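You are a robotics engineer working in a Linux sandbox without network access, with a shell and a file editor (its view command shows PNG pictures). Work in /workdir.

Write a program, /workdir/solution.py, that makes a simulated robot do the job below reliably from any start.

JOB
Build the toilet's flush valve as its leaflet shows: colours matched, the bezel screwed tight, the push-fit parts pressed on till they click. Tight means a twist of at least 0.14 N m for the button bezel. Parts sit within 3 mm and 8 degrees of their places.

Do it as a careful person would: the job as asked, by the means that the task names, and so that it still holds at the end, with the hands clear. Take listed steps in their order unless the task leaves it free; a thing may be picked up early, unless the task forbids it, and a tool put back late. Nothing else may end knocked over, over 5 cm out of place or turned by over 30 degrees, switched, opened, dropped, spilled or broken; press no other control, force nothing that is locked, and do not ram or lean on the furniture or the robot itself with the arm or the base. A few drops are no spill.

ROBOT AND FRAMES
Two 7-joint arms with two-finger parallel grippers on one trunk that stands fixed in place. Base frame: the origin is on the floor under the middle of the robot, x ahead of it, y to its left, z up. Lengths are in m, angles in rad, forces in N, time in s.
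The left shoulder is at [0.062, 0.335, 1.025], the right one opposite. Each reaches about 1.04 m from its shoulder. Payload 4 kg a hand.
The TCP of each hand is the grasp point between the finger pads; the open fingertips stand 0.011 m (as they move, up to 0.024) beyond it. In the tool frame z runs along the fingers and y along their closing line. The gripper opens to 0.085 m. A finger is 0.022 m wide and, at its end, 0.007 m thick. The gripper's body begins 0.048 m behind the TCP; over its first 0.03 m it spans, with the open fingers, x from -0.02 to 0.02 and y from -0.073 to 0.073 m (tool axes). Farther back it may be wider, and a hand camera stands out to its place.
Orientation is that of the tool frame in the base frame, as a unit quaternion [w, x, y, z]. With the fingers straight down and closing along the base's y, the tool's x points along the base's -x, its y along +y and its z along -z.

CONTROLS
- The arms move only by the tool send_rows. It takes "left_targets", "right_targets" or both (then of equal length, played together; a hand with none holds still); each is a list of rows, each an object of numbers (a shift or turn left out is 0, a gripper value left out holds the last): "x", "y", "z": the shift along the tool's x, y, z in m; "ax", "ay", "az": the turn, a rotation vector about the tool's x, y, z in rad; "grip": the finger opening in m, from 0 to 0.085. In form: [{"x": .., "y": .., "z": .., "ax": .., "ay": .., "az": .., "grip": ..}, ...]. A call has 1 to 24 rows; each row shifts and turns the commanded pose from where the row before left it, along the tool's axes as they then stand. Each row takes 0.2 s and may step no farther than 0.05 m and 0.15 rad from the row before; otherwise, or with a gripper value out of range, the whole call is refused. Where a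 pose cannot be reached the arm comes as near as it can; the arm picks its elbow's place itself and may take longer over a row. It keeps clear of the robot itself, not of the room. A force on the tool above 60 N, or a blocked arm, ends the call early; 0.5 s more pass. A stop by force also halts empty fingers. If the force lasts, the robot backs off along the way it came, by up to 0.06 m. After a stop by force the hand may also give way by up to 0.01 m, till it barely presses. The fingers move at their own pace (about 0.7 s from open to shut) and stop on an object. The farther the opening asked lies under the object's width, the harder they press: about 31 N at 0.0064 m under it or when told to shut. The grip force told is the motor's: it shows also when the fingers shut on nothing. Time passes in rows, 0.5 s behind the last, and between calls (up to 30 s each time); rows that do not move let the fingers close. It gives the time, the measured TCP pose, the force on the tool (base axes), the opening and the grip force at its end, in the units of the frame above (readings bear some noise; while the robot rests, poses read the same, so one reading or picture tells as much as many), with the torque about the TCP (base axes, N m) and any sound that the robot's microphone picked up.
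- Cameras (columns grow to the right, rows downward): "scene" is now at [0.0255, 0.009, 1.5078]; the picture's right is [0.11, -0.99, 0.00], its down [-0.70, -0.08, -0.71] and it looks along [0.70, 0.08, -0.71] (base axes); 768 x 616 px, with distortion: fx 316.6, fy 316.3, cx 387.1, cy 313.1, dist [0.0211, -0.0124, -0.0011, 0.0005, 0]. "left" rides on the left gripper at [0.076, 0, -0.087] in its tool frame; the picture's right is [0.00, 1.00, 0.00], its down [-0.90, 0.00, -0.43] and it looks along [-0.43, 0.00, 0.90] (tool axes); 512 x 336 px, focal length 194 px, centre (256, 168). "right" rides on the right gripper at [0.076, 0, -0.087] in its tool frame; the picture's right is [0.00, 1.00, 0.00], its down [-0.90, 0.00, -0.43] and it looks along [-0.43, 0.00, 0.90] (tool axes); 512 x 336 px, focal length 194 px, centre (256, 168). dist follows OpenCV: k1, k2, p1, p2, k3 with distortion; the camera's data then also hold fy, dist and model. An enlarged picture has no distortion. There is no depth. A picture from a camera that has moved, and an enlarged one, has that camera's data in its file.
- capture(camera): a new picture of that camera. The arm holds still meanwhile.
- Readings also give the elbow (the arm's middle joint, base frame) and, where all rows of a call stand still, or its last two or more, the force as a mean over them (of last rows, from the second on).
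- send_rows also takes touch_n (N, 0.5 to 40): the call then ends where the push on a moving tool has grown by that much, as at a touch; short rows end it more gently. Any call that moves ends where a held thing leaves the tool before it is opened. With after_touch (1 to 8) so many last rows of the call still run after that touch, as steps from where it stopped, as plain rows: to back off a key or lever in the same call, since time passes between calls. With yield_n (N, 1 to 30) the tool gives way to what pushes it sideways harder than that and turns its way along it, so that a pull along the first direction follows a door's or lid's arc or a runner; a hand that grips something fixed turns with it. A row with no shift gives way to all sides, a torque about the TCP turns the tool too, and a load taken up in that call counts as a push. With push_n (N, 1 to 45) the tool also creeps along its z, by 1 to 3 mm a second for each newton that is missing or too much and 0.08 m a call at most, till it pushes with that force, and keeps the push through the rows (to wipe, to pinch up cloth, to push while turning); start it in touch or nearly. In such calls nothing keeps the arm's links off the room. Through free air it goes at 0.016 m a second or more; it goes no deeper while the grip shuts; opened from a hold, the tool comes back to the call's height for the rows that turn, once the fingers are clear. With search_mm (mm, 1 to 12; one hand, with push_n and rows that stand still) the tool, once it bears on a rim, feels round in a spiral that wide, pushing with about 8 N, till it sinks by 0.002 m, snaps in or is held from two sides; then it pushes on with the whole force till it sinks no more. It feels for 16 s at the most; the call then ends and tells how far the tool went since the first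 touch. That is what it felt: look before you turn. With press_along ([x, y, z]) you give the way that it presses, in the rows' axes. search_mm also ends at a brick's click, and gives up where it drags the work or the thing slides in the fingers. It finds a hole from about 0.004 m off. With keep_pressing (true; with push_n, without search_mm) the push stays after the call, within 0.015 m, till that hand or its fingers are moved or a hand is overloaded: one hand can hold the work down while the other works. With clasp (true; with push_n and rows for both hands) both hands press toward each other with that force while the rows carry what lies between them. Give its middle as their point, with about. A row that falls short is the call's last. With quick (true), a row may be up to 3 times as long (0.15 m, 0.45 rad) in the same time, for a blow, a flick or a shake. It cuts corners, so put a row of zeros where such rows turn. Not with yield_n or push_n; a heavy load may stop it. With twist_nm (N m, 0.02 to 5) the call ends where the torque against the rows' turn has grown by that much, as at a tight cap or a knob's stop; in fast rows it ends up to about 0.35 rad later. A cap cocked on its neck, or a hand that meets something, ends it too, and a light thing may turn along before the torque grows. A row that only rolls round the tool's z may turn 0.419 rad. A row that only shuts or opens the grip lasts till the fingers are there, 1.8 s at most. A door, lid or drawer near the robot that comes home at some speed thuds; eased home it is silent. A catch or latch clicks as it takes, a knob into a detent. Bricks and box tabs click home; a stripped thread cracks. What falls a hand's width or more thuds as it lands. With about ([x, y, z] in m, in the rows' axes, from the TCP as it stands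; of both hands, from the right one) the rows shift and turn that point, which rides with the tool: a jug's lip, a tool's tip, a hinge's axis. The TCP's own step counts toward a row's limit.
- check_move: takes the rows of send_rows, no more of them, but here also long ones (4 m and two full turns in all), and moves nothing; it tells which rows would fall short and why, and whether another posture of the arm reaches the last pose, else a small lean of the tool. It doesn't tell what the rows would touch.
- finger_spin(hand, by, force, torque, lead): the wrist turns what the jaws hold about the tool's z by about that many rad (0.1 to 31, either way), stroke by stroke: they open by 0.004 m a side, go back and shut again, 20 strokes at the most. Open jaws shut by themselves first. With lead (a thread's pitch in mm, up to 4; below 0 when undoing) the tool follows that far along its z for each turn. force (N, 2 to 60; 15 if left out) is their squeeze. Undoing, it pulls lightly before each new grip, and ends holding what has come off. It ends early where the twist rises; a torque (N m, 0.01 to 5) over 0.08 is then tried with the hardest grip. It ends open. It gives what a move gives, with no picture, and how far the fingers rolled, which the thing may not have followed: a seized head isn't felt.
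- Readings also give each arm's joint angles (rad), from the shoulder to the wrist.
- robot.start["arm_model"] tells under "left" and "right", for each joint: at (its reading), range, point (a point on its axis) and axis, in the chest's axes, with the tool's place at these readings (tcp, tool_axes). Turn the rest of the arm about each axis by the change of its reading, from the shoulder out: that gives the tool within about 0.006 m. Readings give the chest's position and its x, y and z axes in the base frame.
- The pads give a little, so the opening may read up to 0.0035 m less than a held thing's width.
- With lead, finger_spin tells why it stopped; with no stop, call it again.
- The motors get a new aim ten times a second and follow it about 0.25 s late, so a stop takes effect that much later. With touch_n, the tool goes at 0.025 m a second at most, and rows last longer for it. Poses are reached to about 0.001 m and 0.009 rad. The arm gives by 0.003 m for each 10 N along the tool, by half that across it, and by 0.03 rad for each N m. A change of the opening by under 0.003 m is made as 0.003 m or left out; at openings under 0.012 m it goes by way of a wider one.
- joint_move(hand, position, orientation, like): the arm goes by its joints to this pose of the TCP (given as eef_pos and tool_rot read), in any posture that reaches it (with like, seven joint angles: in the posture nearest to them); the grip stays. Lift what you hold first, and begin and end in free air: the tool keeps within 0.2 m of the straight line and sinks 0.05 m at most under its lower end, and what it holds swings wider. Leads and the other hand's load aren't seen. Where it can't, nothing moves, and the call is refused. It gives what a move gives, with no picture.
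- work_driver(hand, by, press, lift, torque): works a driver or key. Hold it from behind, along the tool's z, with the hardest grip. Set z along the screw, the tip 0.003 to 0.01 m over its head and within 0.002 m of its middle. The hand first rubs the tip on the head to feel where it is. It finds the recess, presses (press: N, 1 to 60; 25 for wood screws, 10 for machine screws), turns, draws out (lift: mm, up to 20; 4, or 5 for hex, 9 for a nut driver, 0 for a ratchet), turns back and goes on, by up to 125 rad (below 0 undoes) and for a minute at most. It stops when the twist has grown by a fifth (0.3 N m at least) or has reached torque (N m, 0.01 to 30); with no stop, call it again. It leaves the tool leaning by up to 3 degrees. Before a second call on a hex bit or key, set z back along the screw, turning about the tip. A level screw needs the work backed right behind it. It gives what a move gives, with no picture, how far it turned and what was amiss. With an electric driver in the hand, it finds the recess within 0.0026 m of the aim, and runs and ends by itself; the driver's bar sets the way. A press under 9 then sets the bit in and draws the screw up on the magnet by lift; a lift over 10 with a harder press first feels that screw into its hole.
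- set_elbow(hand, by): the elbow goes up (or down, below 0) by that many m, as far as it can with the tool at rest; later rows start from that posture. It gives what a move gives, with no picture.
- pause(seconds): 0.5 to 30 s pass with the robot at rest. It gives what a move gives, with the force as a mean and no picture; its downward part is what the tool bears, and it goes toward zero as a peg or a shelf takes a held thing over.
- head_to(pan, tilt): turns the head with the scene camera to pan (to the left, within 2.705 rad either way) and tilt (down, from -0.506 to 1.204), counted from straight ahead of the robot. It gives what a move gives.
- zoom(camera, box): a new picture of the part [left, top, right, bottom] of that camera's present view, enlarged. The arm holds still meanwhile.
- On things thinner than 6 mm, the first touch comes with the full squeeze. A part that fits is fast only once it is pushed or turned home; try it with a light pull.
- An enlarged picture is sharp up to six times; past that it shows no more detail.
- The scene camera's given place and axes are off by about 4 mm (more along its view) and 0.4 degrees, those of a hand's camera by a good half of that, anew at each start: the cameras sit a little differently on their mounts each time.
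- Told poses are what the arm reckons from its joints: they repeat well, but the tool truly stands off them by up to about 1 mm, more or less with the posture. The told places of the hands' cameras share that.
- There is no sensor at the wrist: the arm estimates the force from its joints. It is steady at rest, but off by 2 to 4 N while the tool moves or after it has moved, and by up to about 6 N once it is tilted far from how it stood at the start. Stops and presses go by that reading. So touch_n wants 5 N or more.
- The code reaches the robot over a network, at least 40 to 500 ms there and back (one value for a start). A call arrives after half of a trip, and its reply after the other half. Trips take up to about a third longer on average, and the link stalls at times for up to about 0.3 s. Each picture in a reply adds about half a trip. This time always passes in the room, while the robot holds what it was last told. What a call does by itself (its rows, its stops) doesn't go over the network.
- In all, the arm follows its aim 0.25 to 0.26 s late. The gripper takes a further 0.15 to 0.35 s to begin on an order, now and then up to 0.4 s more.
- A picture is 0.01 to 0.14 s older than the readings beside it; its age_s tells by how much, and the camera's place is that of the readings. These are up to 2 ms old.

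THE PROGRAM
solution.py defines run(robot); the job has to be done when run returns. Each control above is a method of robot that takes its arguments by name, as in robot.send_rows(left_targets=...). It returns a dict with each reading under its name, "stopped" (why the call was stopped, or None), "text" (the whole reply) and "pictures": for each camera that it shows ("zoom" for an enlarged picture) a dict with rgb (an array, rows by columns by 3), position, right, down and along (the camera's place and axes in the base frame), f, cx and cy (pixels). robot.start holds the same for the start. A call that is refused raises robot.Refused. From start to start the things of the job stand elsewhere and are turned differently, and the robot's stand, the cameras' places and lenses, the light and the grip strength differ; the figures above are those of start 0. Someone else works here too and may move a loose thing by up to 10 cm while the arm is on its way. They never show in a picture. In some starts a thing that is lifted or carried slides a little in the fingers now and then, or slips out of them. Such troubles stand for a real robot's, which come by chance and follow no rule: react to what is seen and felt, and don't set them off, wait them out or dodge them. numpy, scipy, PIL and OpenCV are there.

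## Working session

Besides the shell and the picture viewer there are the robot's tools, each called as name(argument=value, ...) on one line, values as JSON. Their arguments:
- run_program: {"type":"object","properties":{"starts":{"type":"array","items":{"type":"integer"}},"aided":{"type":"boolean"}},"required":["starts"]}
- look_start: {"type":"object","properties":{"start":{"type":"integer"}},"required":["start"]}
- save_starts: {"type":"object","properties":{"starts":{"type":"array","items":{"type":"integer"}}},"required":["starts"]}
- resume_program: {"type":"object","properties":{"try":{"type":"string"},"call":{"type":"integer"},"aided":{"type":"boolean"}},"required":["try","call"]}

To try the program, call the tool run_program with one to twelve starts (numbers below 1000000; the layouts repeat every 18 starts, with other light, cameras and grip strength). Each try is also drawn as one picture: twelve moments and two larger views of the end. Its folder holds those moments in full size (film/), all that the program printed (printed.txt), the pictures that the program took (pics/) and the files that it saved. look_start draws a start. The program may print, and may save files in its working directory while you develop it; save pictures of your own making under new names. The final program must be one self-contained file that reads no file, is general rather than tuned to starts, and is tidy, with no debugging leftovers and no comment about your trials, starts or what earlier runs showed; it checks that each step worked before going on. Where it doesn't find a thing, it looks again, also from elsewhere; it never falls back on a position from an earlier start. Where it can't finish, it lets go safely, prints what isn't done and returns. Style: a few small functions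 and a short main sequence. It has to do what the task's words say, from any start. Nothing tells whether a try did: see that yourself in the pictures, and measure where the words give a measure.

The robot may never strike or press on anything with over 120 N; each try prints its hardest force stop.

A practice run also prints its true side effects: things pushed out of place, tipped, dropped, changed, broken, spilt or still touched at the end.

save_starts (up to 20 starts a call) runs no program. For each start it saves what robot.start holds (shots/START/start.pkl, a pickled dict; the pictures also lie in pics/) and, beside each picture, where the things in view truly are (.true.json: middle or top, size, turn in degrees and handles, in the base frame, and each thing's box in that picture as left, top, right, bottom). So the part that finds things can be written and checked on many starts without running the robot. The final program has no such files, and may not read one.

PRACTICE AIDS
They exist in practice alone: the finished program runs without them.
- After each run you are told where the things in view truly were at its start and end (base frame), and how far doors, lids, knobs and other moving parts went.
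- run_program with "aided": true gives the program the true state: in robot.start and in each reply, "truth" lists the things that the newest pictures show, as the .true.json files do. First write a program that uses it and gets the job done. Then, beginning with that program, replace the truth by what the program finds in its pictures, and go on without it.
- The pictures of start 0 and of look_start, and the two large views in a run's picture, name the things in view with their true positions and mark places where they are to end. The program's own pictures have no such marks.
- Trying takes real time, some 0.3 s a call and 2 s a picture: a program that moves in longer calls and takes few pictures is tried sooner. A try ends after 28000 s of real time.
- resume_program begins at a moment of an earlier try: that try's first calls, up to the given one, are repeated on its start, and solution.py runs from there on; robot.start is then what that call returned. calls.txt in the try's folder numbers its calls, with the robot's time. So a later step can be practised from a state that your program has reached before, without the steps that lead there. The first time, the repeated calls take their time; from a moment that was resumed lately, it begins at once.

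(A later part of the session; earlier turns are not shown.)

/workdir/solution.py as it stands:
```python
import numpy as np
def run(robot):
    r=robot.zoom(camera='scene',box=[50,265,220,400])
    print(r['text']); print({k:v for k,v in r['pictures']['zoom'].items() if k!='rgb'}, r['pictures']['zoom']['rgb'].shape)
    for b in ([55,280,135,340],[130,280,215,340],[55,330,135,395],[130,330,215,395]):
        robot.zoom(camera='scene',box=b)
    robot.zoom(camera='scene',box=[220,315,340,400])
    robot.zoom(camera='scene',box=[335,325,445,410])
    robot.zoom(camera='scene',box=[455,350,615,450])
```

```bash
cd /workdir; ls runs/004_start8/pics
```

```text
000_left.json
000_left.png
000_right.json
000_right.png
000_scene.json
000_scene.png
001_zoom.json
001_zoom.png
002_zoom.json
002_zoom.png
003_zoom.json
003_zoom.png
004_zoom.json
004_zoom.png
005_zoom.json
005_zoom.png
006_zoom.json
006_zoom.png
007_zoom.json
007_zoom.png
008_zoom.json
008_zoom.png
```

View /workdir/runs/004_start8/pics/001_zoom.png

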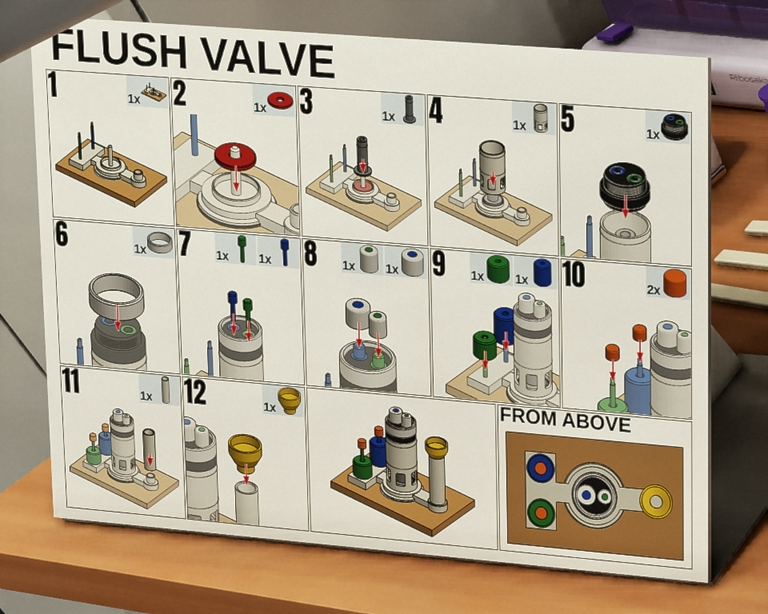

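```bash
cd /workdir; python3 -c "
from PIL import Image
W=Image.new('RGB',(768*2,616*2))
for i in range(4): W.paste(Image.open(f'runs/004_start8/pics/00{i+2}_zoom.png'),((i%2)*768,(i//2)*616))
W.save('/tmp/a.png')
W=Image.new('RGB',(768*2,616*2))
for i in range(3): W.paste(Image.open(f'runs/004_start8/pics/00{i+6}_zoom.png'),((i%2)*768,(i//2)*616))
W.save('/tmp/b.png')
"
```

```text
(no output)
```

View /tmp/a.png

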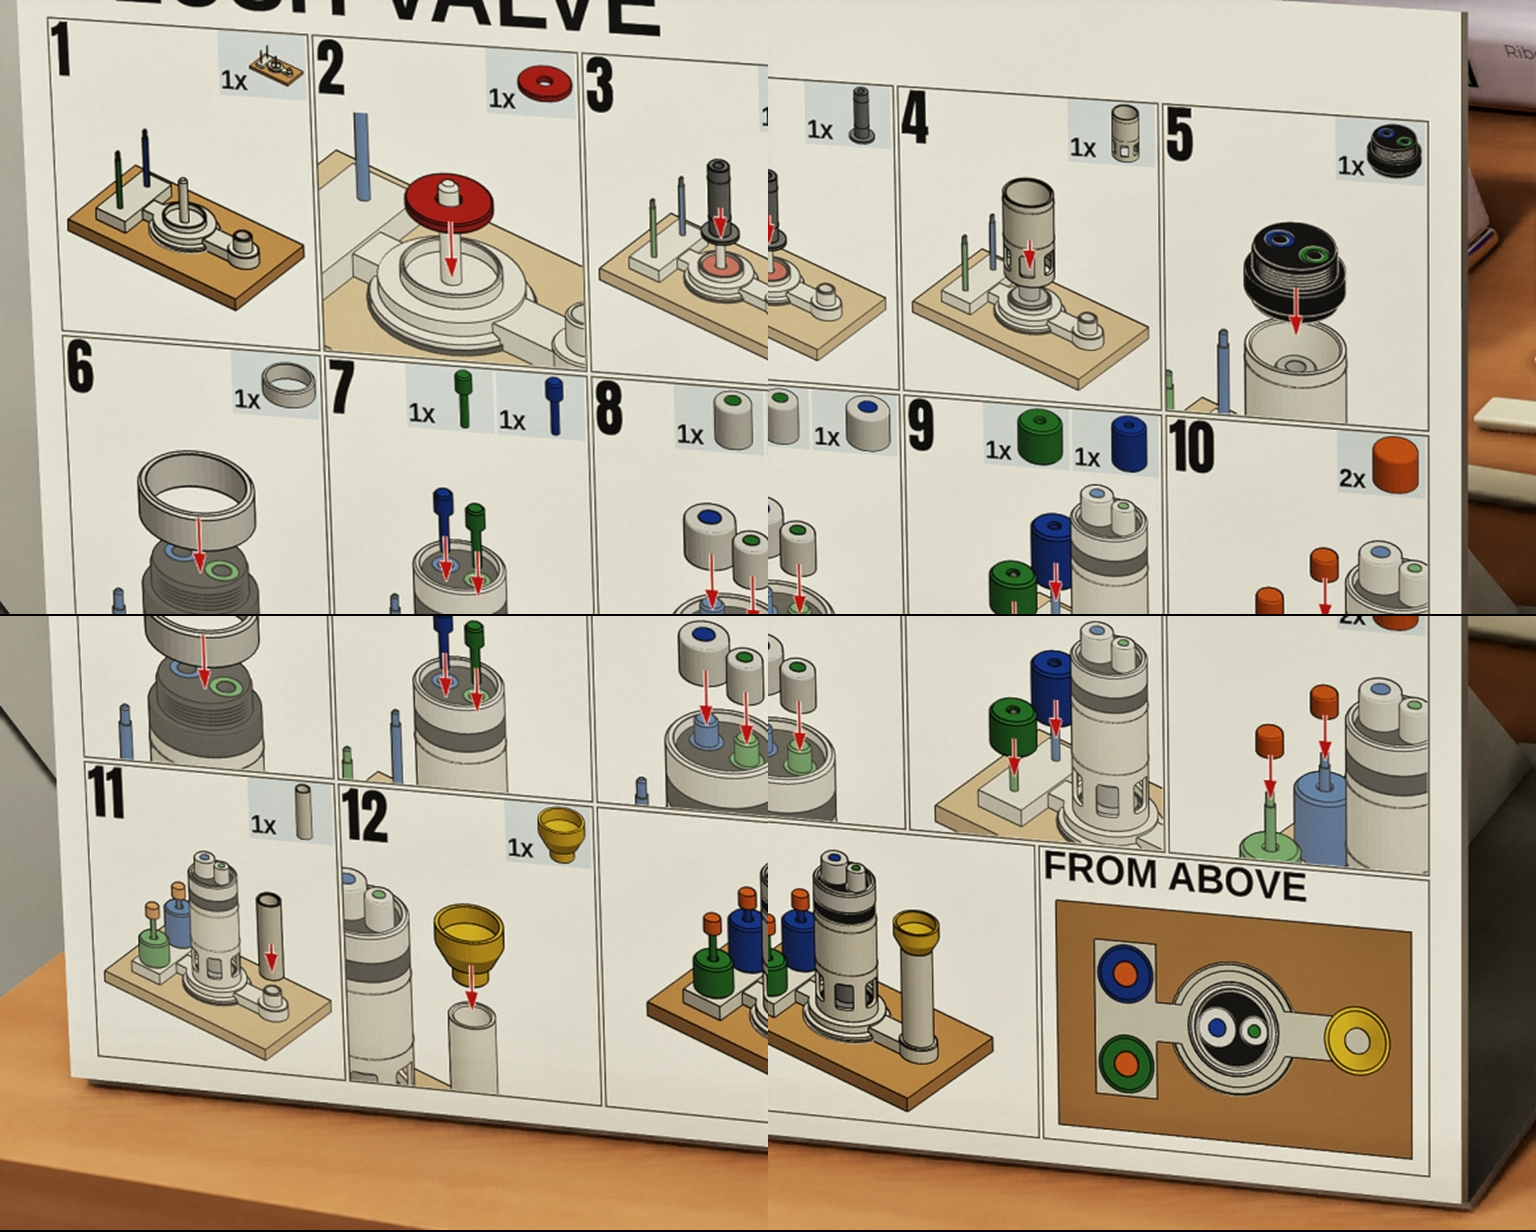

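View /tmp/b.png

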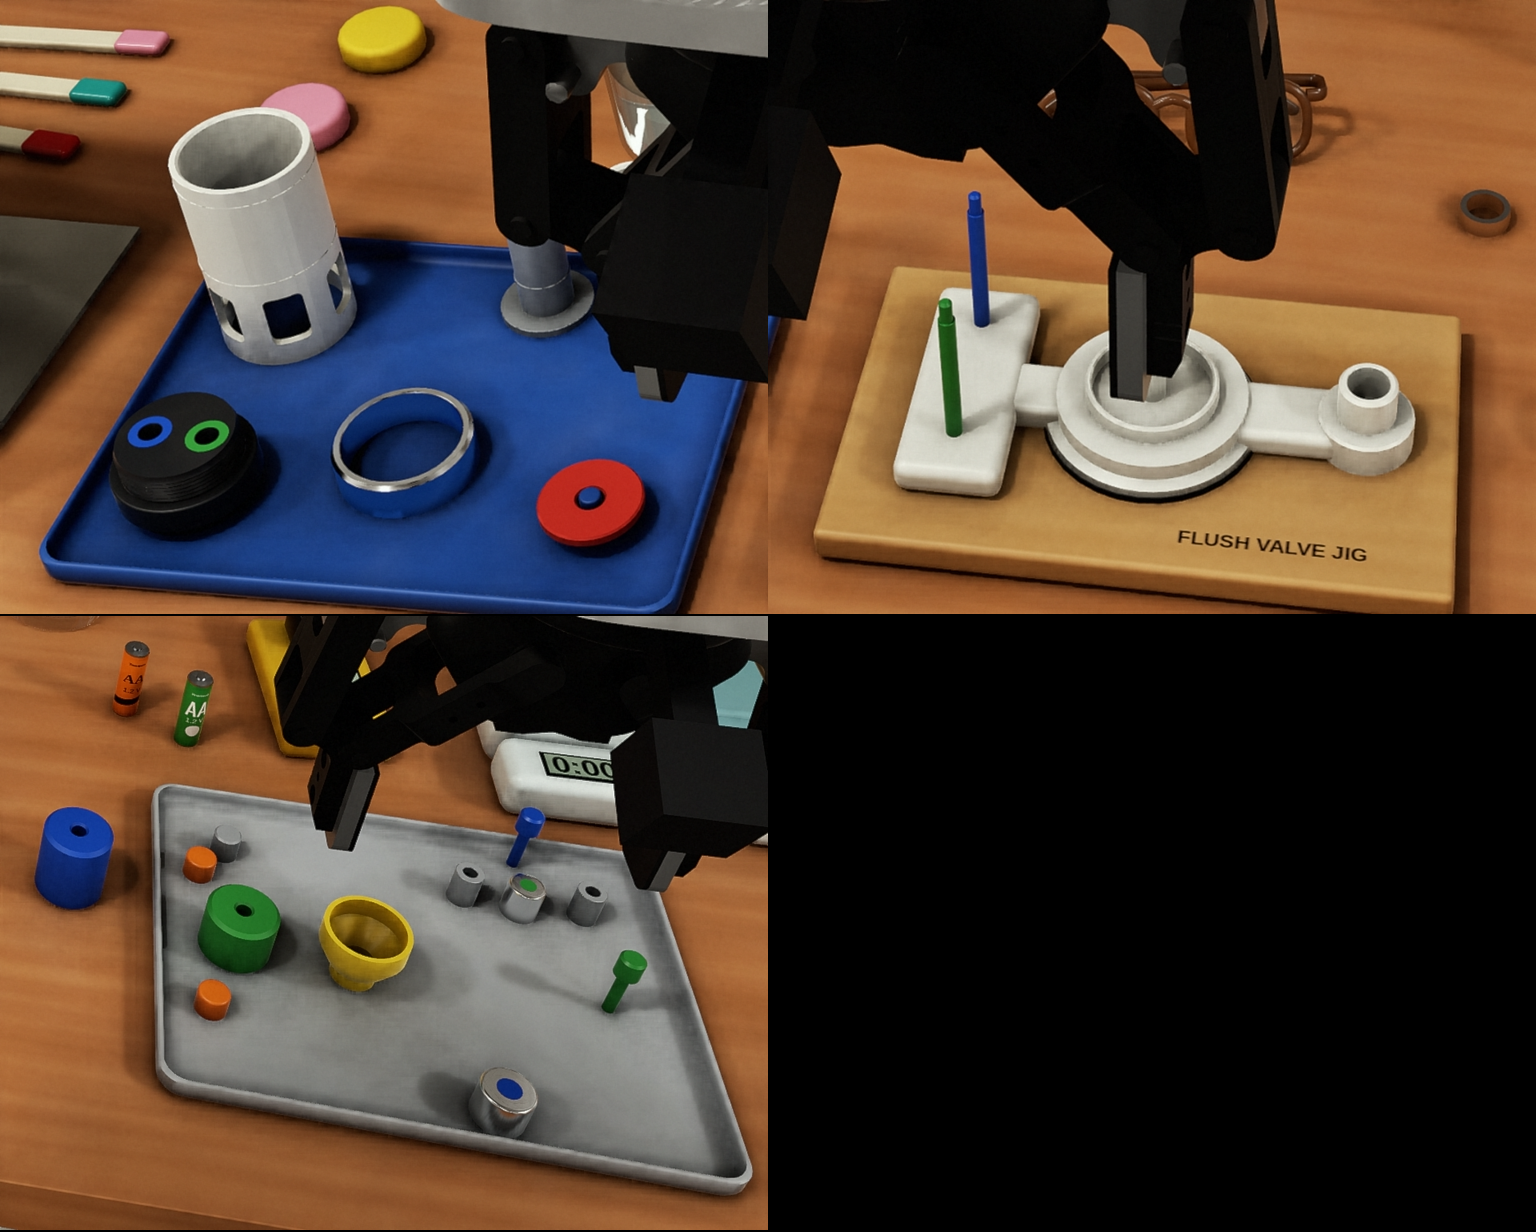

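```bash
cd /workdir; mkdir -p dev; cat > dev/base0.py <<'E'
import numpy as np, os, sys, time, pickle
from scipy.spatial.transform import Rotation as Rot
def quat(R):
    q=Rot.from_matrix(R).as_quat(); return [float(q[3]),float(q[0]),float(q[1]),float(q[2])]
def mat(q): return Rot.from_quat([q[1],q[2],q[3],q[0]]).as_matrix()
def down(yaw,lean=0.0):
    "tool x (camera side) points to heading yaw; lean>0 raises the camera side"
    x=np.array([np.cos(yaw),np.sin(yaw),0]); z=np.array([0,0,-1.]); 
    R=np.column_stack([x,np.cross(z,x),z])
    return R@Rot.from_rotvec([0,lean,0]).as_matrix()
class H:
    def __init__(s,robot): s.robot=robot; s.r=robot.start
    def pose(s,h): return np.array(s.r[h+'_eef_pos']),mat(s.r[h+'_tool_rot'])
    def call(s,name,**k):
        s.r=getattr(s.robot,name)(**k); return s.r
    def rows(s,h,p,R,step=0.045,**g):
        p0,R0=s.pose(h); rv=Rot.from_matrix(R0.T@R).as_rotvec()
        n=int(max(1,np.ceil(np.linalg.norm(p-p0)/step),np.ceil(np.linalg.norm(rv)/0.14)))
        out=[]
        for i in range(n):
            d=(R0@Rot.from_rotvec(rv*i/n).as_matrix()).T@(p-p0)/n
            out.append(dict(zip(['x','y','z','ax','ay','az'],map(float,[*d,*(rv/n)])),**g))
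        return out
    def go(s,h,p,R=None,step=0.045,grip=None,**k):
        if R is None: R=s.pose(h)[1]
        p=np.array(p,float)
        rows=s.rows(h,p,R,step,**({} if grip is None else {'grip':grip}))
        for i in range(0,len(rows),24):
            s.call('send_rows',**{h+'_targets':rows[i:i+24]},**k)
            if s.r['stopped']: break
        p1,R1=s.pose(h)
        print(h,'go',p.round(4),'err',((p1-p)*1000).round(1),np.degrees(Rot.from_matrix(R1@R.T).as_rotvec()).round(2),'t',s.r['time_s'],'F',s.r[h+'_ft_force'],s.r['stopped'],s.r[h+'_joint angles'],list(s.r['pictures']))
        return s.r
    def jm(s,h,p,R,**k):
        s.call('joint_move',hand=h,position=[float(v) for v in p],orientation=quat(R),**k)
        p1,R1=s.pose(h)
        print(h,'jm',np.round(p,4),'err',((p1-p)*1000).round(1),np.degrees(Rot.from_matrix(R1@R.T).as_rotvec()).round(2),'t',s.r['time_s'],s.r['stopped'],s.r[h+'_joint angles'])
E
cat dev/base0.py - > solution.py <<'E'
def run(robot):
    print(os.getcwd(), os.listdir('.'), os.path.exists('/workdir/dev/base0.py'))
    h=H(robot)
    print(robot.start['truth'][:1])
    h.go('right',[0.45,-0.55,1.15],down(np.pi))
    r=h.go('left',[0.60,-0.017,1.05],down(np.pi))
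    print(r['text']); print(r.keys())
    r=h.call('capture',camera='left'); print(r.keys())
    r=h.call('zoom',camera='left',box=[176,80,336,240]); print(r['text'],{k:v for k,v in r['pictures']['zoom'].items() if k!='rgb'}, r['pictures']['zoom']['rgb'].shape)
    r=h.call('zoom',camera='left',box=[128,84,384,252]); print(r['text'],{k:v for k,v in r['pictures']['zoom'].items() if k!='rgb'}, r['pictures']['zoom']['rgb'].shape)
    r=h.call('zoom',camera='left',box=[0,0,512,336]); print(r['text'],{k:v for k,v in r['pictures']['zoom'].items() if k!='rgb'}, r['pictures']['zoom']['rgb'].shape)
    for i in range(3):
        h.call('send_rows',left_targets=[{}]); print(h.r['left_eef_pos'],h.r['left_tool_rot'],h.r['time_s'])
    h.go('left',[0.60,-0.017,1.05],down(np.pi))
    h.go('left',[0.60,-0.017,1.05],down(np.pi))
    h.jm('left',[0.60,-0.017,1.05],down(np.pi/2))
    h.jm('left',[0.60,-0.017,1.05],down(0))
    h.jm('left',[0.60,-0.017,1.05],down(-np.pi/2))
    h.jm('left',[0.60,-0.017,1.05],down(np.pi))
    print(h.r['text'])
    h.jm('left',[0.60,0.3,1.05],down(np.pi))
    h.call('capture',camera='left')
    h.jm('right',[0.60,-0.3,1.05],down(np.pi))
    h.call('capture',camera='right')
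    h.call('capture',camera='scene')
    print(robot.check_move(left_targets=[{'az':3.0}])['text'])
    print(robot.check_move(left_targets=[{'az':-3.0}]))
E
```

```text
(no output)
```

run_program(starts=[1], aided=true)

```text
start 1: the program ran to its end; ended at 43 s after 22 calls; force stops 0; side effects: none; picture: runs/005_start1/film.png
truly, at the start (base frame, m): flush valve outlet middle [0.603, -0.017, 0.876], turned 100.0 degrees; seal washer middle [0.571, 0.212, 0.843], turned -93.0 degrees; lift piston middle [0.652, 0.269, 0.873], turned 178.0 degrees; blue float middle [0.669, -0.31, 0.854], turned -90.0 degrees; blue push rod middle [0.674, -0.453, 0.852], turned -166.0 degrees; green float middle [0.681, -0.185, 0.843], turned 37.0 degrees; green push rod middle [0.523, -0.268, 0.852], turned -109.0 degrees; valve cage middle [0.691, 0.386, 0.882], turned 146.0 degrees; valve head middle [0.567, 0.395, 0.849], turned 62.0 degrees; button bezel middle [0.576, 0.297, 0.841], turned -93.0 degrees; overflow tube middle [0.673, 0.206, 0.879], turned -93.0 degrees; overflow funnel middle [0.674, -0.248, 0.85], turned -90.0 degrees; float stop middle [0.561, -0.201, 0.834], turned 82.0 degrees; float stop middle [0.592, -0.288, 0.838], turned -67.0 degrees; large flush button middle [0.531, -0.386, 0.842], turned 30.0 degrees; small flush button middle [0.631, -0.353, 0.842], turned -50.0 degrees
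truly, at the end (base frame, m): flush valve outlet middle [0.603, -0.017, 0.876], turned 100.0 degrees; seal washer middle [0.571, 0.212, 0.843], turned -93.0 degrees; lift piston middle [0.652, 0.269, 0.873], turned 178.0 degrees; blue float middle [0.669, -0.31, 0.854], turned -90.0 degrees; blue push rod middle [0.674, -0.453, 0.852], turned -166.0 degrees; green float middle [0.681, -0.185, 0.843], turned 37.0 degrees; green push rod middle [0.523, -0.268, 0.852], turned -109.0 degrees; valve cage middle [0.691, 0.386, 0.882], turned 146.0 degrees; valve head middle [0.567, 0.395, 0.849], turned 62.0 degrees; button bezel middle [0.576, 0.297, 0.841], turned -93.0 degrees; overflow tube middle [0.673, 0.206, 0.879], turned -93.0 degrees; overflow funnel middle [0.674, -0.248, 0.85], turned -90.0 degrees; float stop middle [0.561, -0.201, 0.834], turned 82.0 degrees; float stop middle [0.592, -0.288, 0.838], turned -67.0 degrees; large flush button middle [0.531, -0.386, 0.842], turned 30.0 degrees; small flush button middle [0.631, -0.353, 0.842], turned -50.0 degrees
and 2.304 rad; another posture of the arm reaches the last pose)
{'stopped': None, 'text': 'every row is in reach', 'every row is in reach': '', 'truth': [{'name': 'flush valve outlet', 'centre': [0.603, -0.017, 0.876], 'size': [0.23, 0.14, 0.097], 'yaw': 100.0, 'tilt': 0, 'foot_top_z': [0.828, 0.925]}, {'name': 'seal washer', 'centre': [0.571, 0.212, 0.843], 'size': [0.042, 0.042, 0.005], 'yaw': -93.0, 'tilt': 0, 'foot_top_z': [0.841, 0.846]}, {'name': 'lift piston', 'centre': [0.652, 0.269, 0.873], 'size': [0.041, 0.041, 0.082], 'yaw': 178.0, 'tilt': 0, 'foot_top_z': [0.832, 0.914]}, {'name': 'blue float', 'centre': [0.669, -0.31, 0.854], 'size': [0.035, 0.035, 0.044], 'yaw': -90.0, 'tilt': 0, 'foot_top_z':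 [0.832, 0.876]}, {'name': 'blue push rod', 'centre': [0.674, -0.453, 0.852], 'size': [0.012, 0.012, 0.04], 'yaw': -166.0, 'tilt': 0, 'foot_top_z': [0.832, 0.872]}, {'name': 'green float', 'centre': [0.681, -0.185, 0.843], 'size': [0.035, 0.035, 0.03], 'yaw': 37.0, 'tilt': 0, 'foot_top_z': [0.828, 0.858]}, {'name': 'green push rod', 'centre': [0.523, -0.268, 0.852], 'size': [0.012, 0.012, 0.04], 'yaw': -109.0, 'tilt': 0, 'foot_top_z': [0.832, 0.872]}, {'name': 'valve cage', 'centre': [0.691, 0.386, 0.882], 'size': [0.057, 0.057, 0.1], 'yaw': 146.0, 'tilt': 0, 'foot_top_z': [0.832, 0.932]}, {'name': 'valve head', 'centre': [0.567, 0.395, 0.849], 'size': [0.057, 0.057, 0.034], 'yaw': 62.0, 'tilt': 0, 'foot_top_z': [0.832, 0.866]}, {'name': 'button bezel', 'centre': [0.576, 0.297, 0.841], 'size': [0.057, 0.057, 0.018], 'yaw': -93.0, 'tilt': 0, 'foot_top_z': [0.832, 0.85]}, {'name': 'overflow tube', 'centre': [0.673, 0.206, 0.879], 'size': [0.028, 0.028, 0.095], 'yaw': -93.0, 'tilt': 0, 'foot_top_z': [0.832, 0.927]}, {'name': 'overflow funnel', 'centre': [0.674, -0.248, 0.85], 'size': [0.041, 0.041, 0.036], 'yaw': -90.0, 'tilt': 0, 'foot_top_z': [0.832, 0.868]}, {'name': 'float stop', 'centre': [0.561, -0.201, 0.834], 'size': [0.016, 0.016, 0.013], 'yaw': 82.0, 'tilt': 0, 'foot_top_z': [0.828, 0.841]}, {'name': 'float stop', 'centre': [0.592, -0.288, 0.838], 'size': [0.016, 0.016, 0.013], 'yaw': -67.0, 'tilt': 0, 'foot_top_z': [0.832, 0.845]}, {'name': 'large flush button', 'centre': [0.531, -0.386, 0.842], 'size': [0.025, 0.025, 0.02], 'yaw': 30.0, 'tilt': 0, 'foot_top_z': [0.832, 0.852]}, {'name': 'small flush button', 'centre': [0.631, -0.353, 0.842], 'size': [0.018, 0.018, 0.02], 'yaw': -50.0, 'tilt': 0, 'foot_top_z': [0.832, 0.852]}], 'pictures': {}}
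```

```bash
cd /workdir; cut -c1-420 runs/005_start1/printed.txt | head -80; ls runs/005_start1/pics | grep png
```

```text
/workdir/runs/005_start1 ['.link', 'solution.py', 'printed.txt', 'pics'] True
[{'name': 'flush valve outlet', 'centre': [0.603, -0.017, 0.876], 'size': [0.23, 0.14, 0.097], 'yaw': 100.0, 'tilt': 0, 'foot_top_z': [0.828, 0.925]}]
right go [ 0.45 -0.55  1.15] err [-0.2  0.1 -0.4] [ 0.34 -0.11  0.  ] t 1.8 F [-1.1, -0.8, 0.9] None [-1.161, 0.698, -1.539, 1.1, 0.742, 1.906, 3.068] []
left go [ 0.6   -0.017  1.05 ] err [-0.2 -0.1 -0.5] [ 0.    0.   -0.11] t 3.5 F [-0.3, -0.7, -0.9] None [0.518, 0.955, -0.314, 0.349, 0.265, 1.854, 2.515] []
time_s: 3.5
left_eef_pos: [0.5998, -0.0171, 1.0495]
left_tool_rot: [0.0, 0.001, 1.0, 0.0]
left_ft_force: [-0.3, -0.7, -0.9]
left_wrist_torque: [-0.05, -0.14, -0.1]
left_width: 0.0851
left_grasp_force: 0.0
left_joint angles: [0.518, 0.955, -0.314, 0.349, 0.265, 1.854, 2.515]
left_elbow: [0.36, 0.166, 1.2699]
right_eef_pos: [0.4497, -0.5499, 1.1497]
right_tool_rot: [0.001, 0.0, 1.0, -0.001]
right_ft_force: [-1.3, -1.0, 0.7]
right_wrist_torque: [0.12, -0.1, -0.02]
right_width: 0.0851
right_grasp_force: 0.1
right_joint angles: [-1.159, 0.695, -1.538, 1.103, 0.745, 1.904, 3.067]
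right_elbow: [0.155, -0.577, 1.3522]
left joints allow a turn about the tool's z of: [0.524, -5.76]
chest position: [0.0, 0.0, 1.0248]
chest axes: [[1.0, 0.0, 0.0001], [0.0, 1.0, 0.0], [-0.0001, 0.0, 1.0]]
head pan, tilt: [0.051, 0.787]
dict_keys(['stopped', 'text', 'time_s', 'left_eef_pos', 'left_tool_rot', 'left_ft_force', 'left_wrist_torque', 'left_width', 'left_grasp_force', 'left_joint angles', 'left_elbow', 'right_eef_pos', 'right_tool_rot', 'right_ft_force', 'right_wrist_torque', 'right_width', 'right_grasp_force', 'right_joint angles', 'right_elbow', "left joints allow a turn about the tool's z of", 'chest position', 'chest axes', 'head pan,
dict_keys(['stopped', 'text', 'taken', 'truth', 'pictures'])
2.10 times; it has an f, cx and cy of its own {'position': array([ 0.524 , -0.0172,  1.1353]), 'right': array([ 1.6e-03,  1.0e+00, -3.0e-04]), 'down': array([ 0.9028, -0.0014,  0.43  ]), 'along': array([ 0.43  , -0.001 , -0.9028]), 'f': 406.5, 'cx': 256.0, 'cy': 184.8, 'age_s': 0.025} (336, 512, 3)
2.00 times; it has an f, cx and cy of its own {'position': array([ 0.524 , -0.017 ,  1.1356]), 'right': array([ 1.4e-03,  1.0e+00, -7.0e-04]), 'down': array([ 0.9025, -0.001 ,  0.4307]), 'along': array([ 0.4307, -0.0013, -0.9025]), 'f': 387.1, 'cx': 256.0, 'cy': 168.0, 'age_s': 0.034} (336, 512, 3)
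1.00 times; it has an f, cx and cy of its own {'position': array([ 0.5238, -0.0171,  1.1359]), 'right': array([ 0.0013,  1.    , -0.0011]), 'down': array([ 9.020e-01, -7.000e-04,  4.316e-01]), 'along': array([ 0.4316, -0.0015, -0.902 ]), 'f': 193.6, 'cx': 256.0, 'cy': 168.0, 'age_s': 0.034} (336, 512, 3)
[0.6, -0.0168, 1.0493] [0.0, 0.001, 1.0, -0.001] 4.6
[0.6, -0.0168, 1.0493] [0.0, 0.001, 1.0, -0.001] 5.4
[0.6, -0.0168, 1.0493] [0.0, 0.001, 1.0, -0.001] 6.2
left go [ 0.6   -0.017  1.05 ] err [0.1 0.2 0.6] [-0.11  0.   -0.11] t 6.9 F [0.0, -1.4, -1.2] None [0.517, 0.951, -0.314, 0.349, 0.265, 1.854, 2.515] []
left go [ 0.6   -0.017  1.05 ] err [ 0.  -0.6 -0.7] [ 0.46 -0.    0.34] t 7.7 F [0.2, -1.4, -0.8] None [0.527, 0.965, -0.307, 0.325, 0.271, 1.869, 2.508] []
left jm [ 0.6   -0.017  1.05 ] err [-0.5 -0.4 -0.2] [ 0.    0.   -0.32] t 21.7 None [0.602, 0.935, 0.185, 0.361, -0.155, 1.85, -2.1]
left jm [ 0.6   -0.017  1.05 ] err [ 0.   0.  -0.5] [ 0.    0.23 -0.23] t 26.8 None [0.56, 0.946, -0.052, 0.342, 0.042, 1.857, -0.574]
left jm [ 0.6   -0.017  1.05 ] err [ 0.   0.3 -0.1] [0.08 0.08 0.08] t 32.1 None [0.548, 0.948, -0.133, 0.344, 0.113, 1.854, 0.976]
left jm [ 0.6   -0.017  1.05 ] err [-0.1  0.1 -0.3] [-0.   -0.23  0.11] t 37.2 None [0.52, 0.948, -0.298, 0.361, 0.253, 1.843, 2.513]
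time_s: 37.2
left_eef_pos: [0.5999, -0.0169, 1.0497]
left_tool_rot: [0.002, -0.001, 1.0, 0.0]
left_ft_force: [-1.2, -0.9, 0.5]
left_wrist_torque: [0.01, -0.2, -0.1]
left_width: 0.0851
left_grasp_force: 0.0
left_joint angles: [0.52, 0.948, -0.298, 0.361, 0.253, 1.843, 2.513]
left_elbow: [0.358, 0.1659, 1.2721]
right_eef_pos: [0.4497, -0.5498, 1.1497]
right_tool_rot: [0.0, 0.0, 1.0, 0.0]
right_ft_force: [-1.3, -1.0, 1.1]
right_wrist_torque: [0.1, -0.07, -0.01]
right_width: 0.0851
right_grasp_force: 0.0
right_joint angles: [-1.159, 0.695, -1.536, 1.103, 0.744, 1.904, 3.067]
right_elbow: [0.155, -0.577, 1.3522]
chest position: [0.0001, 0.0, 1.0248]
chest axes: [[1.0, 0.0, 0.0], [0.0, 1.0, 0.0], [0.0, 0.0, 1.0]]
head pan, tilt: [0.051, 0.787]
left jm [0.6  0.3  1.05] err [-0.2  0.4 -0.1] [-0.23 -0.11  0.  ] t 40.1 None [-0.311, 0.682, -0.799, 1.045, 0.468, 1.578, 2.784]
right jm [ 0.6  -0.3   1.05] err [0.  0.4 0.2] [-0.23  0.34 -0.11] t 42.8 None [-0.417, 0.841, -1.251, 1.028, 0.798, 1.721, 2.592]
left hand would fall short: row 1 (row 1: joint 6, 7 at its end (1 is at the shoulder); short by 0.002 m and 2.304 rad; another posture of the arm reaches the last pose)
{'stopped': None, 'text': 'every row is in reach', 'every row is in reach': '', 'truth': [{'name': 'flush valve outlet', 'centre': [0.603, -0.017, 0.876], 'size': [0.23, 0.14, 0.097], 'yaw': 100.0, 'tilt': 0, 'foot_top_z': [0.828, 0.925]}, {'name': 'seal washer', 'centre': [0.571, 0.212, 0.843], 'size': [0.042, 0.042, 0.005], 'yaw': -93.0, 'tilt': 0, 'foot_top_z': [0.841, 0.846]}, {'name': 'lift piston', 'centre': [0
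000_left.png
000_right.png
000_scene.png
003_left.png
004_zoom.png
005_zoom.png
006_zoom.png
022_left.png
025_right.png
026_scene.png
```

```bash
cd /workdir; cat > dev/mont.py <<'E'
import sys
from PIL import Image, ImageDraw
def mont(files,out,cols=2,scale=1.0):
    ims=[Image.open(f).convert('RGB') for f in files]
    ims=[im.resize((int(im.width*scale),int(im.height*scale)),Image.LANCZOS) for im in ims]
    w=max(i.width for i in ims); h=max(i.height for i in ims)
    W=Image.new('RGB',(w*cols,h*((len(ims)+cols-1)//cols)))
    for i,im in enumerate(ims):
        ImageDraw.Draw(im).text((3,3),files[i].split('/')[-1],fill=(255,0,255))
        W.paste(im,((i%cols)*w,(i//cols)*h))
    W.save(out)
if __name__=='__main__': mont(sys.argv[4:],sys.argv[1],int(sys.argv[2]),float(sys.argv[3]))
E
cd runs/005_start1/pics; python3 /workdir/dev/mont.py /tmp/a.png 2 1.4 003_left.png 005_zoom.png 022_left.png 025_right.png
```

```text
(no output)
```

View /tmp/a.png

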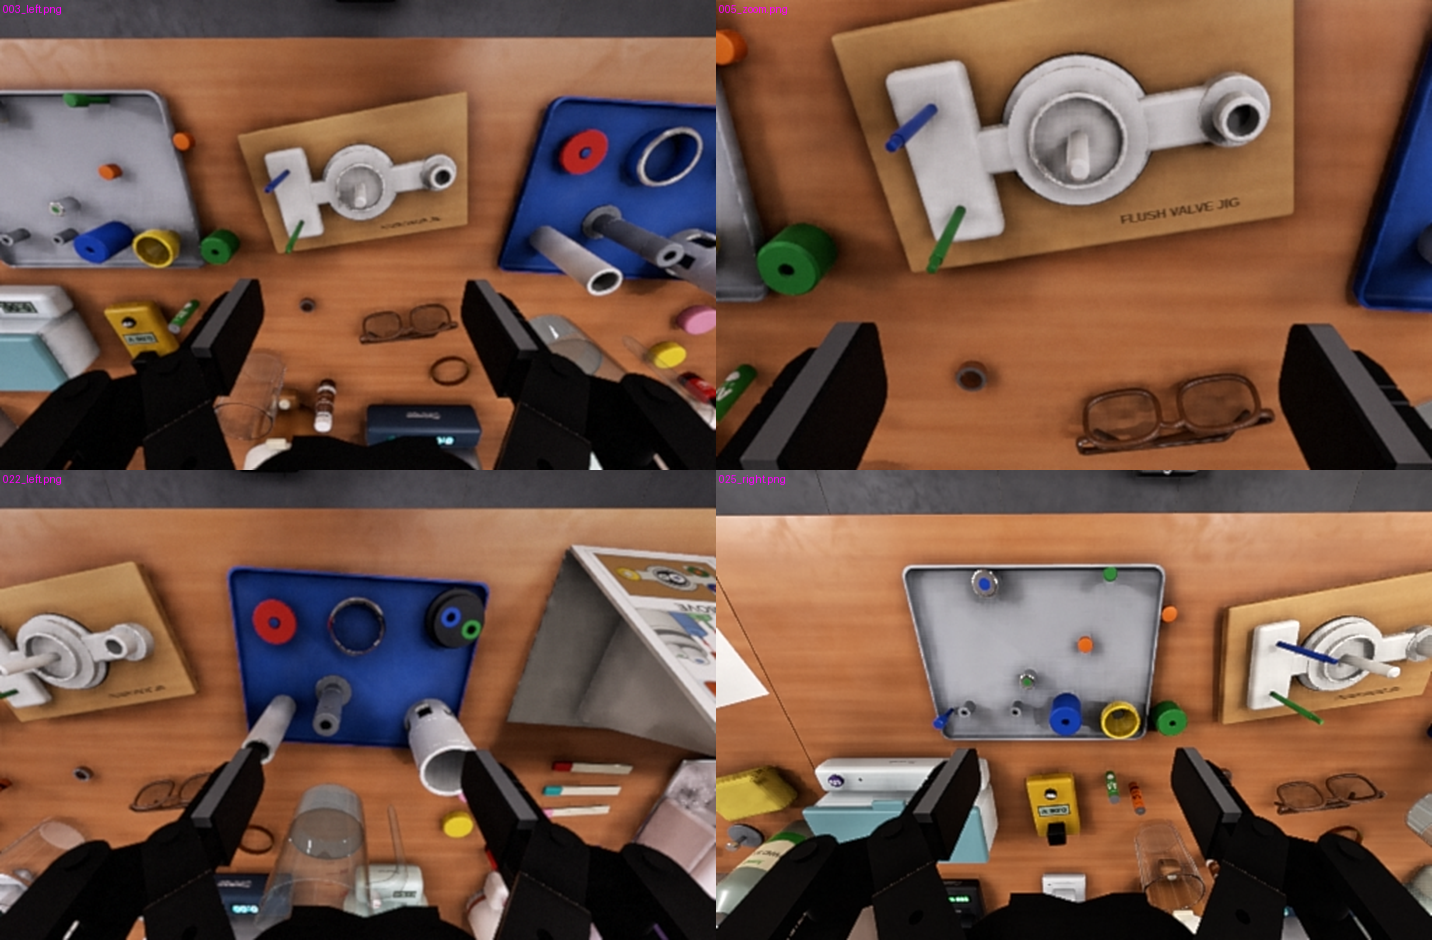

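```bash
cd /workdir; cat >> dev/base0.py <<'E'
CAMP=np.array([0.076,0,-0.087]); CAMR=np.array([[0,1,0],[-0.9024,0,-0.431],[-0.431,0,0.9024]])
def tool(yaw,lean=0.0):
    x=np.array([np.cos(yaw),np.sin(yaw),0]); z=np.array([0,0,-1.])
    return np.column_stack([x,np.cross(z,x),z])@Rot.from_rotvec([0,lean,0]).as_matrix()
def goyl(h,hand,p,yaw,lean,**k):
    p0,R0=h.pose(hand)
    y0=np.arctan2(-R0[0,1],R0[1,1])+np.pi; y0=(y0+np.pi)%(2*np.pi)-np.pi
    if abs(y0)>3.0: y0=np.pi if hand=='right' else -np.pi
    l0=np.arctan2(R0[2,0],-R0[2,2])
    n=int(max(1,np.ceil(abs(yaw-y0)/1.2)))
    for i in range(1,n+1):
        h.go(hand,p0+(np.array(p)-p0)*i/n,tool(y0+(yaw-y0)*i/n,l0+(lean-l0)*i/n),**k)
def zoomat(h,hand,P,half):
    p,R=h.pose(hand); c=CAMR@(R.T@(np.array(P)-p)-CAMP)
    u,v=256+193.6*c[0]/c[2],168+193.6*c[1]/c[2]; s=max(28,193.6*half/c[2])
    u=np.clip(u,s*512/336,512-s*512/336); v=np.clip(v,s,336-s)
    return h.robot.zoom(camera=hand,box=[float(u-s*512/336),float(v-s),float(u+s*512/336),float(v+s)])['pictures']['zoom']
E
cat dev/base0.py - > solution.py <<'E'
def run(robot):
    h=H(robot); out=[]
    T={}
    def upd(r):
        for t in r.get('truth',[]): T[t['name']]=t
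    upd(robot.start)
    print(tool(0,0.3))
    goyl(h,'left',[0.40,0.3,1.15],0,0); goyl(h,'right',[0.40,-0.45,1.15],0,0)
    def shoot(hand,name,P,half,views):
        for yaw,lean,back,up in views:
            R=tool(yaw,lean)
            d=R@np.array([-0.36,0,0.93])
            cam=np.array(P)-d*back
            p=cam-R@CAMP
            p[2]=max(p[2],up)
            goyl(h,hand,p,yaw,lean)
            robot.pause(seconds=0.5)
            h.r=robot.pause(seconds=0.5)
            pic=zoomat(h,hand,P,half); pic['tool']=h.pose(hand); pic['name']=name; pic['hand']=hand; out.append(pic)
    J=np.array(T['flush valve outlet']['centre'])
    shoot('left','jig',J,0.085,[(0,0.4,0.24,0.97),(-1.2,0.2,0.24,0.97),(1.2,0.2,0.24,0.97),(0,1.3,0.27,0.96),(-0.9,1.2,0.27,0.96)])
    for dy in (0.07,0,-0.08):
        shoot('left','jig',J+[0,dy,0],0.05,[(0,0.4,0.22,0.97),(-0.3,1.4,0.24,0.95)])
    for n in ['seal washer','lift piston','overflow tube','valve cage','valve head','button bezel']:
        t=T[n]; shoot('left',n,t['centre'],max(t['size'])*0.62+0.005,[(0,0.4,0.23,0.975),(-0.2,1.35,0.3,0.97)])
    goyl(h,'left',[0.40,0.35,1.15],0,0.3)
    for n in ['blue float','green float','float stop','overflow funnel','large flush button','small flush button','green push rod','blue push rod']:
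        t=T[n]; shoot('right',n,t['centre'],max(t['size'])*0.62+0.005,[(0,0.4,0.18,0.92),(0.2,1.35,0.22,0.93)])
    pickle.dump((out,T),open('pics.pkl','wb'))
E
```

```text
(no output)
```

run_program(starts=[8], aided=true)

```text
start 8: the program ran to its end; ended at 197 s after 165 calls; force stops 0; side effects: none; picture: runs/006_start8/film.png
truly, at the start (base frame, m): flush valve outlet middle [0.631, 0.126, 0.876], turned -87.0 degrees; seal washer middle [0.581, 0.323, 0.843], turned -85.0 degrees; lift piston middle [0.697, 0.389, 0.873], turned -138.0 degrees; blue float middle [0.653, -0.08, 0.85], turned 37.0 degrees; blue push rod middle [0.707, -0.317, 0.852], turned -58.0 degrees; green float middle [0.623, -0.163, 0.847], turned -92.0 degrees; green push rod middle [0.616, -0.343, 0.852], turned -83.0 degrees; valve cage middle [0.668, 0.501, 0.882], turned -85.0 degrees; valve head middle [0.566, 0.492, 0.849], turned -85.0 degrees; button bezel middle [0.595, 0.41, 0.841], turned 94.0 degrees; overflow tube middle [0.682, 0.331, 0.879], turned -85.0 degrees; overflow funnel middle [0.616, -0.221, 0.85], turned -14.0 degrees; float stop middle [0.671, -0.149, 0.838], turned -27.0 degrees; float stop middle [0.582, -0.149, 0.838], turned 51.0 degrees; large flush button middle [0.545, -0.277, 0.842], turned 21.0 degrees; small flush button middle [0.675, -0.313, 0.842], turned 75.0 degrees
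truly, at the end (base frame, m): flush valve outlet middle [0.631, 0.126, 0.876], turned -87.0 degrees; seal washer middle [0.581, 0.323, 0.843], turned -85.0 degrees; lift piston middle [0.697, 0.389, 0.873], turned -138.0 degrees; blue float middle [0.653, -0.08, 0.85], turned 37.0 degrees; blue push rod middle [0.707, -0.317, 0.852], turned -58.0 degrees; green float middle [0.623, -0.163, 0.847], turned -92.0 degrees; green push rod middle [0.616, -0.343, 0.852], turned -83.0 degrees; valve cage middle [0.668, 0.501, 0.882], turned -85.0 degrees; valve head middle [0.566, 0.492, 0.849], turned -85.0 degrees; button bezel middle [0.595, 0.41, 0.841], turned 94.0 degrees; overflow tube middle [0.682, 0.331, 0.879], turned -85.0 degrees; overflow funnel middle [0.616, -0.221, 0.85], turned -14.0 degrees; float stop middle [0.671, -0.149, 0.838], turned -27.0 degrees; float stop middle [0.582, -0.149, 0.838], turned 51.0 degrees; large flush button middle [0.545, -0.277, 0.842], turned 21.0 degrees; small flush button middle [0.675, -0.313, 0.842], turned 75.0 degrees
] None [0.478, 0.59, -0.072, 1.553, 0.389, 0.684, -0.798] []
right go [ 0.5412 -0.1027  0.93  ] err [ 0.9  0.4 -0.9] [-0.1   0.07  0.23] t 132.7 F [-0.2, -2.3, 0.8] None [1.389, 1.103, 0.967, 2.529, -0.232, -1.204, -0.876] []
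right go [ 0.5814 -0.163   0.92  ] err [-0.3 -0.1  1.2] [ 0.05 -0.04 -0.22] t 137.5 F [0.6, -0.2, 0.9] None [0.506, 0.463, 0.162, 1.782, 0.14, 0.534, -0.483] []
right go [ 0.5112 -0.1857  0.93  ] err [24.3  6.9 -3.6] [-1.82 18.29 -3.83] t 141.9 F [-0.2, -0.7, 0.7] None [0.93, 0.536, 0.599, 2.529, -0.084, -0.826, -0.351] []
right go [ 0.5404 -0.149   0.92  ] err [0.2 0.1 0. ] [-0.41 -0.26  0.27] t 146.0 F [0.9, -0.2, -0.5] None [0.883, 0.438, 0.574, 1.901, -0.162, 0.494, -0.264] []
right go [ 0.4702 -0.1717  0.93  ] err [30.4 10.  -4.4] [-2.2  23.52 -4.66] t 150.2 F [-0.7, -1.8, -0.4] None [1.187, 0.468, 0.768, 2.529, -0.131, -0.607, -0.384] []
right go [ 0.5744 -0.221   0.92  ] err [-0.5  0.7  0.8] [-0.14 -0.15  0.09] t 154.1 F [-1.5, 0.3, -0.3] None [0.431, 0.414, 0.22, 1.873, 0.023, 0.473, -0.262] []
right go [ 0.5042 -0.2437  0.93  ] err [28.9  9.9 -3.7] [-2.38 22.98 -4.56] t 158.3 F [0.4, -0.6, 0.2] None [0.548, 0.403, 0.356, 2.529, 0.014, -0.71, -0.201] []
right go [ 0.5034 -0.277   0.92  ] err [-0.4 -0.6 -0.3] [ 0.31 -0.26  0.18] t 162.2 F [0.7, -0.8, -1.4] None [0.271, 0.257, 0.143, 2.124, 0.038, 0.361, -0.171] []
right go [ 0.4332 -0.2997  0.93  ] err [44.9 14.5 -6. ] [-3.21 34.34 -6.75] t 165.9 F [-1.7, -0.2, -0.7] None [0.258, 0.194, 0.176, 2.532, 0.101, -0.333, -0.148] []
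right go [ 0.6334 -0.313   0.92  ] err [0.  0.6 0.4] [-0.02  0.19  0.11] t 169.6 F [-0.4, -1.9, -1.1] None [-0.063, 0.51, -0.143, 1.705, 0.173, 0.541, -0.178] []
right go [ 0.5632 -0.3357  0.93  ] err [11.7  2.8 -1. ] [-0.86  8.71 -1.71] t 174.7 F [0.0, -0.1, 0.1] None [-0.744, 0.831, -0.724, 2.531, 0.134, -1.138, 0.546] []
right go [ 0.5744 -0.343   0.9217] err [0.6 0.6 0.1] [-0.11 -0.04 -0.02] t 179.6 F [-0.7, 0.2, 0.3] None [0.208, 0.391, 0.323, 1.916, -0.326, 0.469, 0.332] []
right go [ 0.5042 -0.3657  0.93  ] err [27.2  8.7 -2. ] [-2.27 20.62 -4.26] t 184.3 F [1.3, -1.9, 1.7] None [-0.988, 0.668, -0.99, 2.532, -0.161, -0.759, 0.679] []
right go [ 0.6654 -0.317   0.9217] err [ 0.   0.8 -0.8] [0.11 0.32 0.02] t 189.2 F [-0.6, 0.1, -0.8] None [0.351, 0.595, 0.515, 1.607, -0.496, 0.649, 0.375] []
right go [ 0.5952 -0.3397  0.93  ] err [ 0.8  0.7 -0.9] [0.04 0.09 0.05] t 195.2 F [0.6, -2.6, 0.6] None [-0.953, 1.203, -0.983, 2.482, 0.222, -1.218, 0.958] []
```

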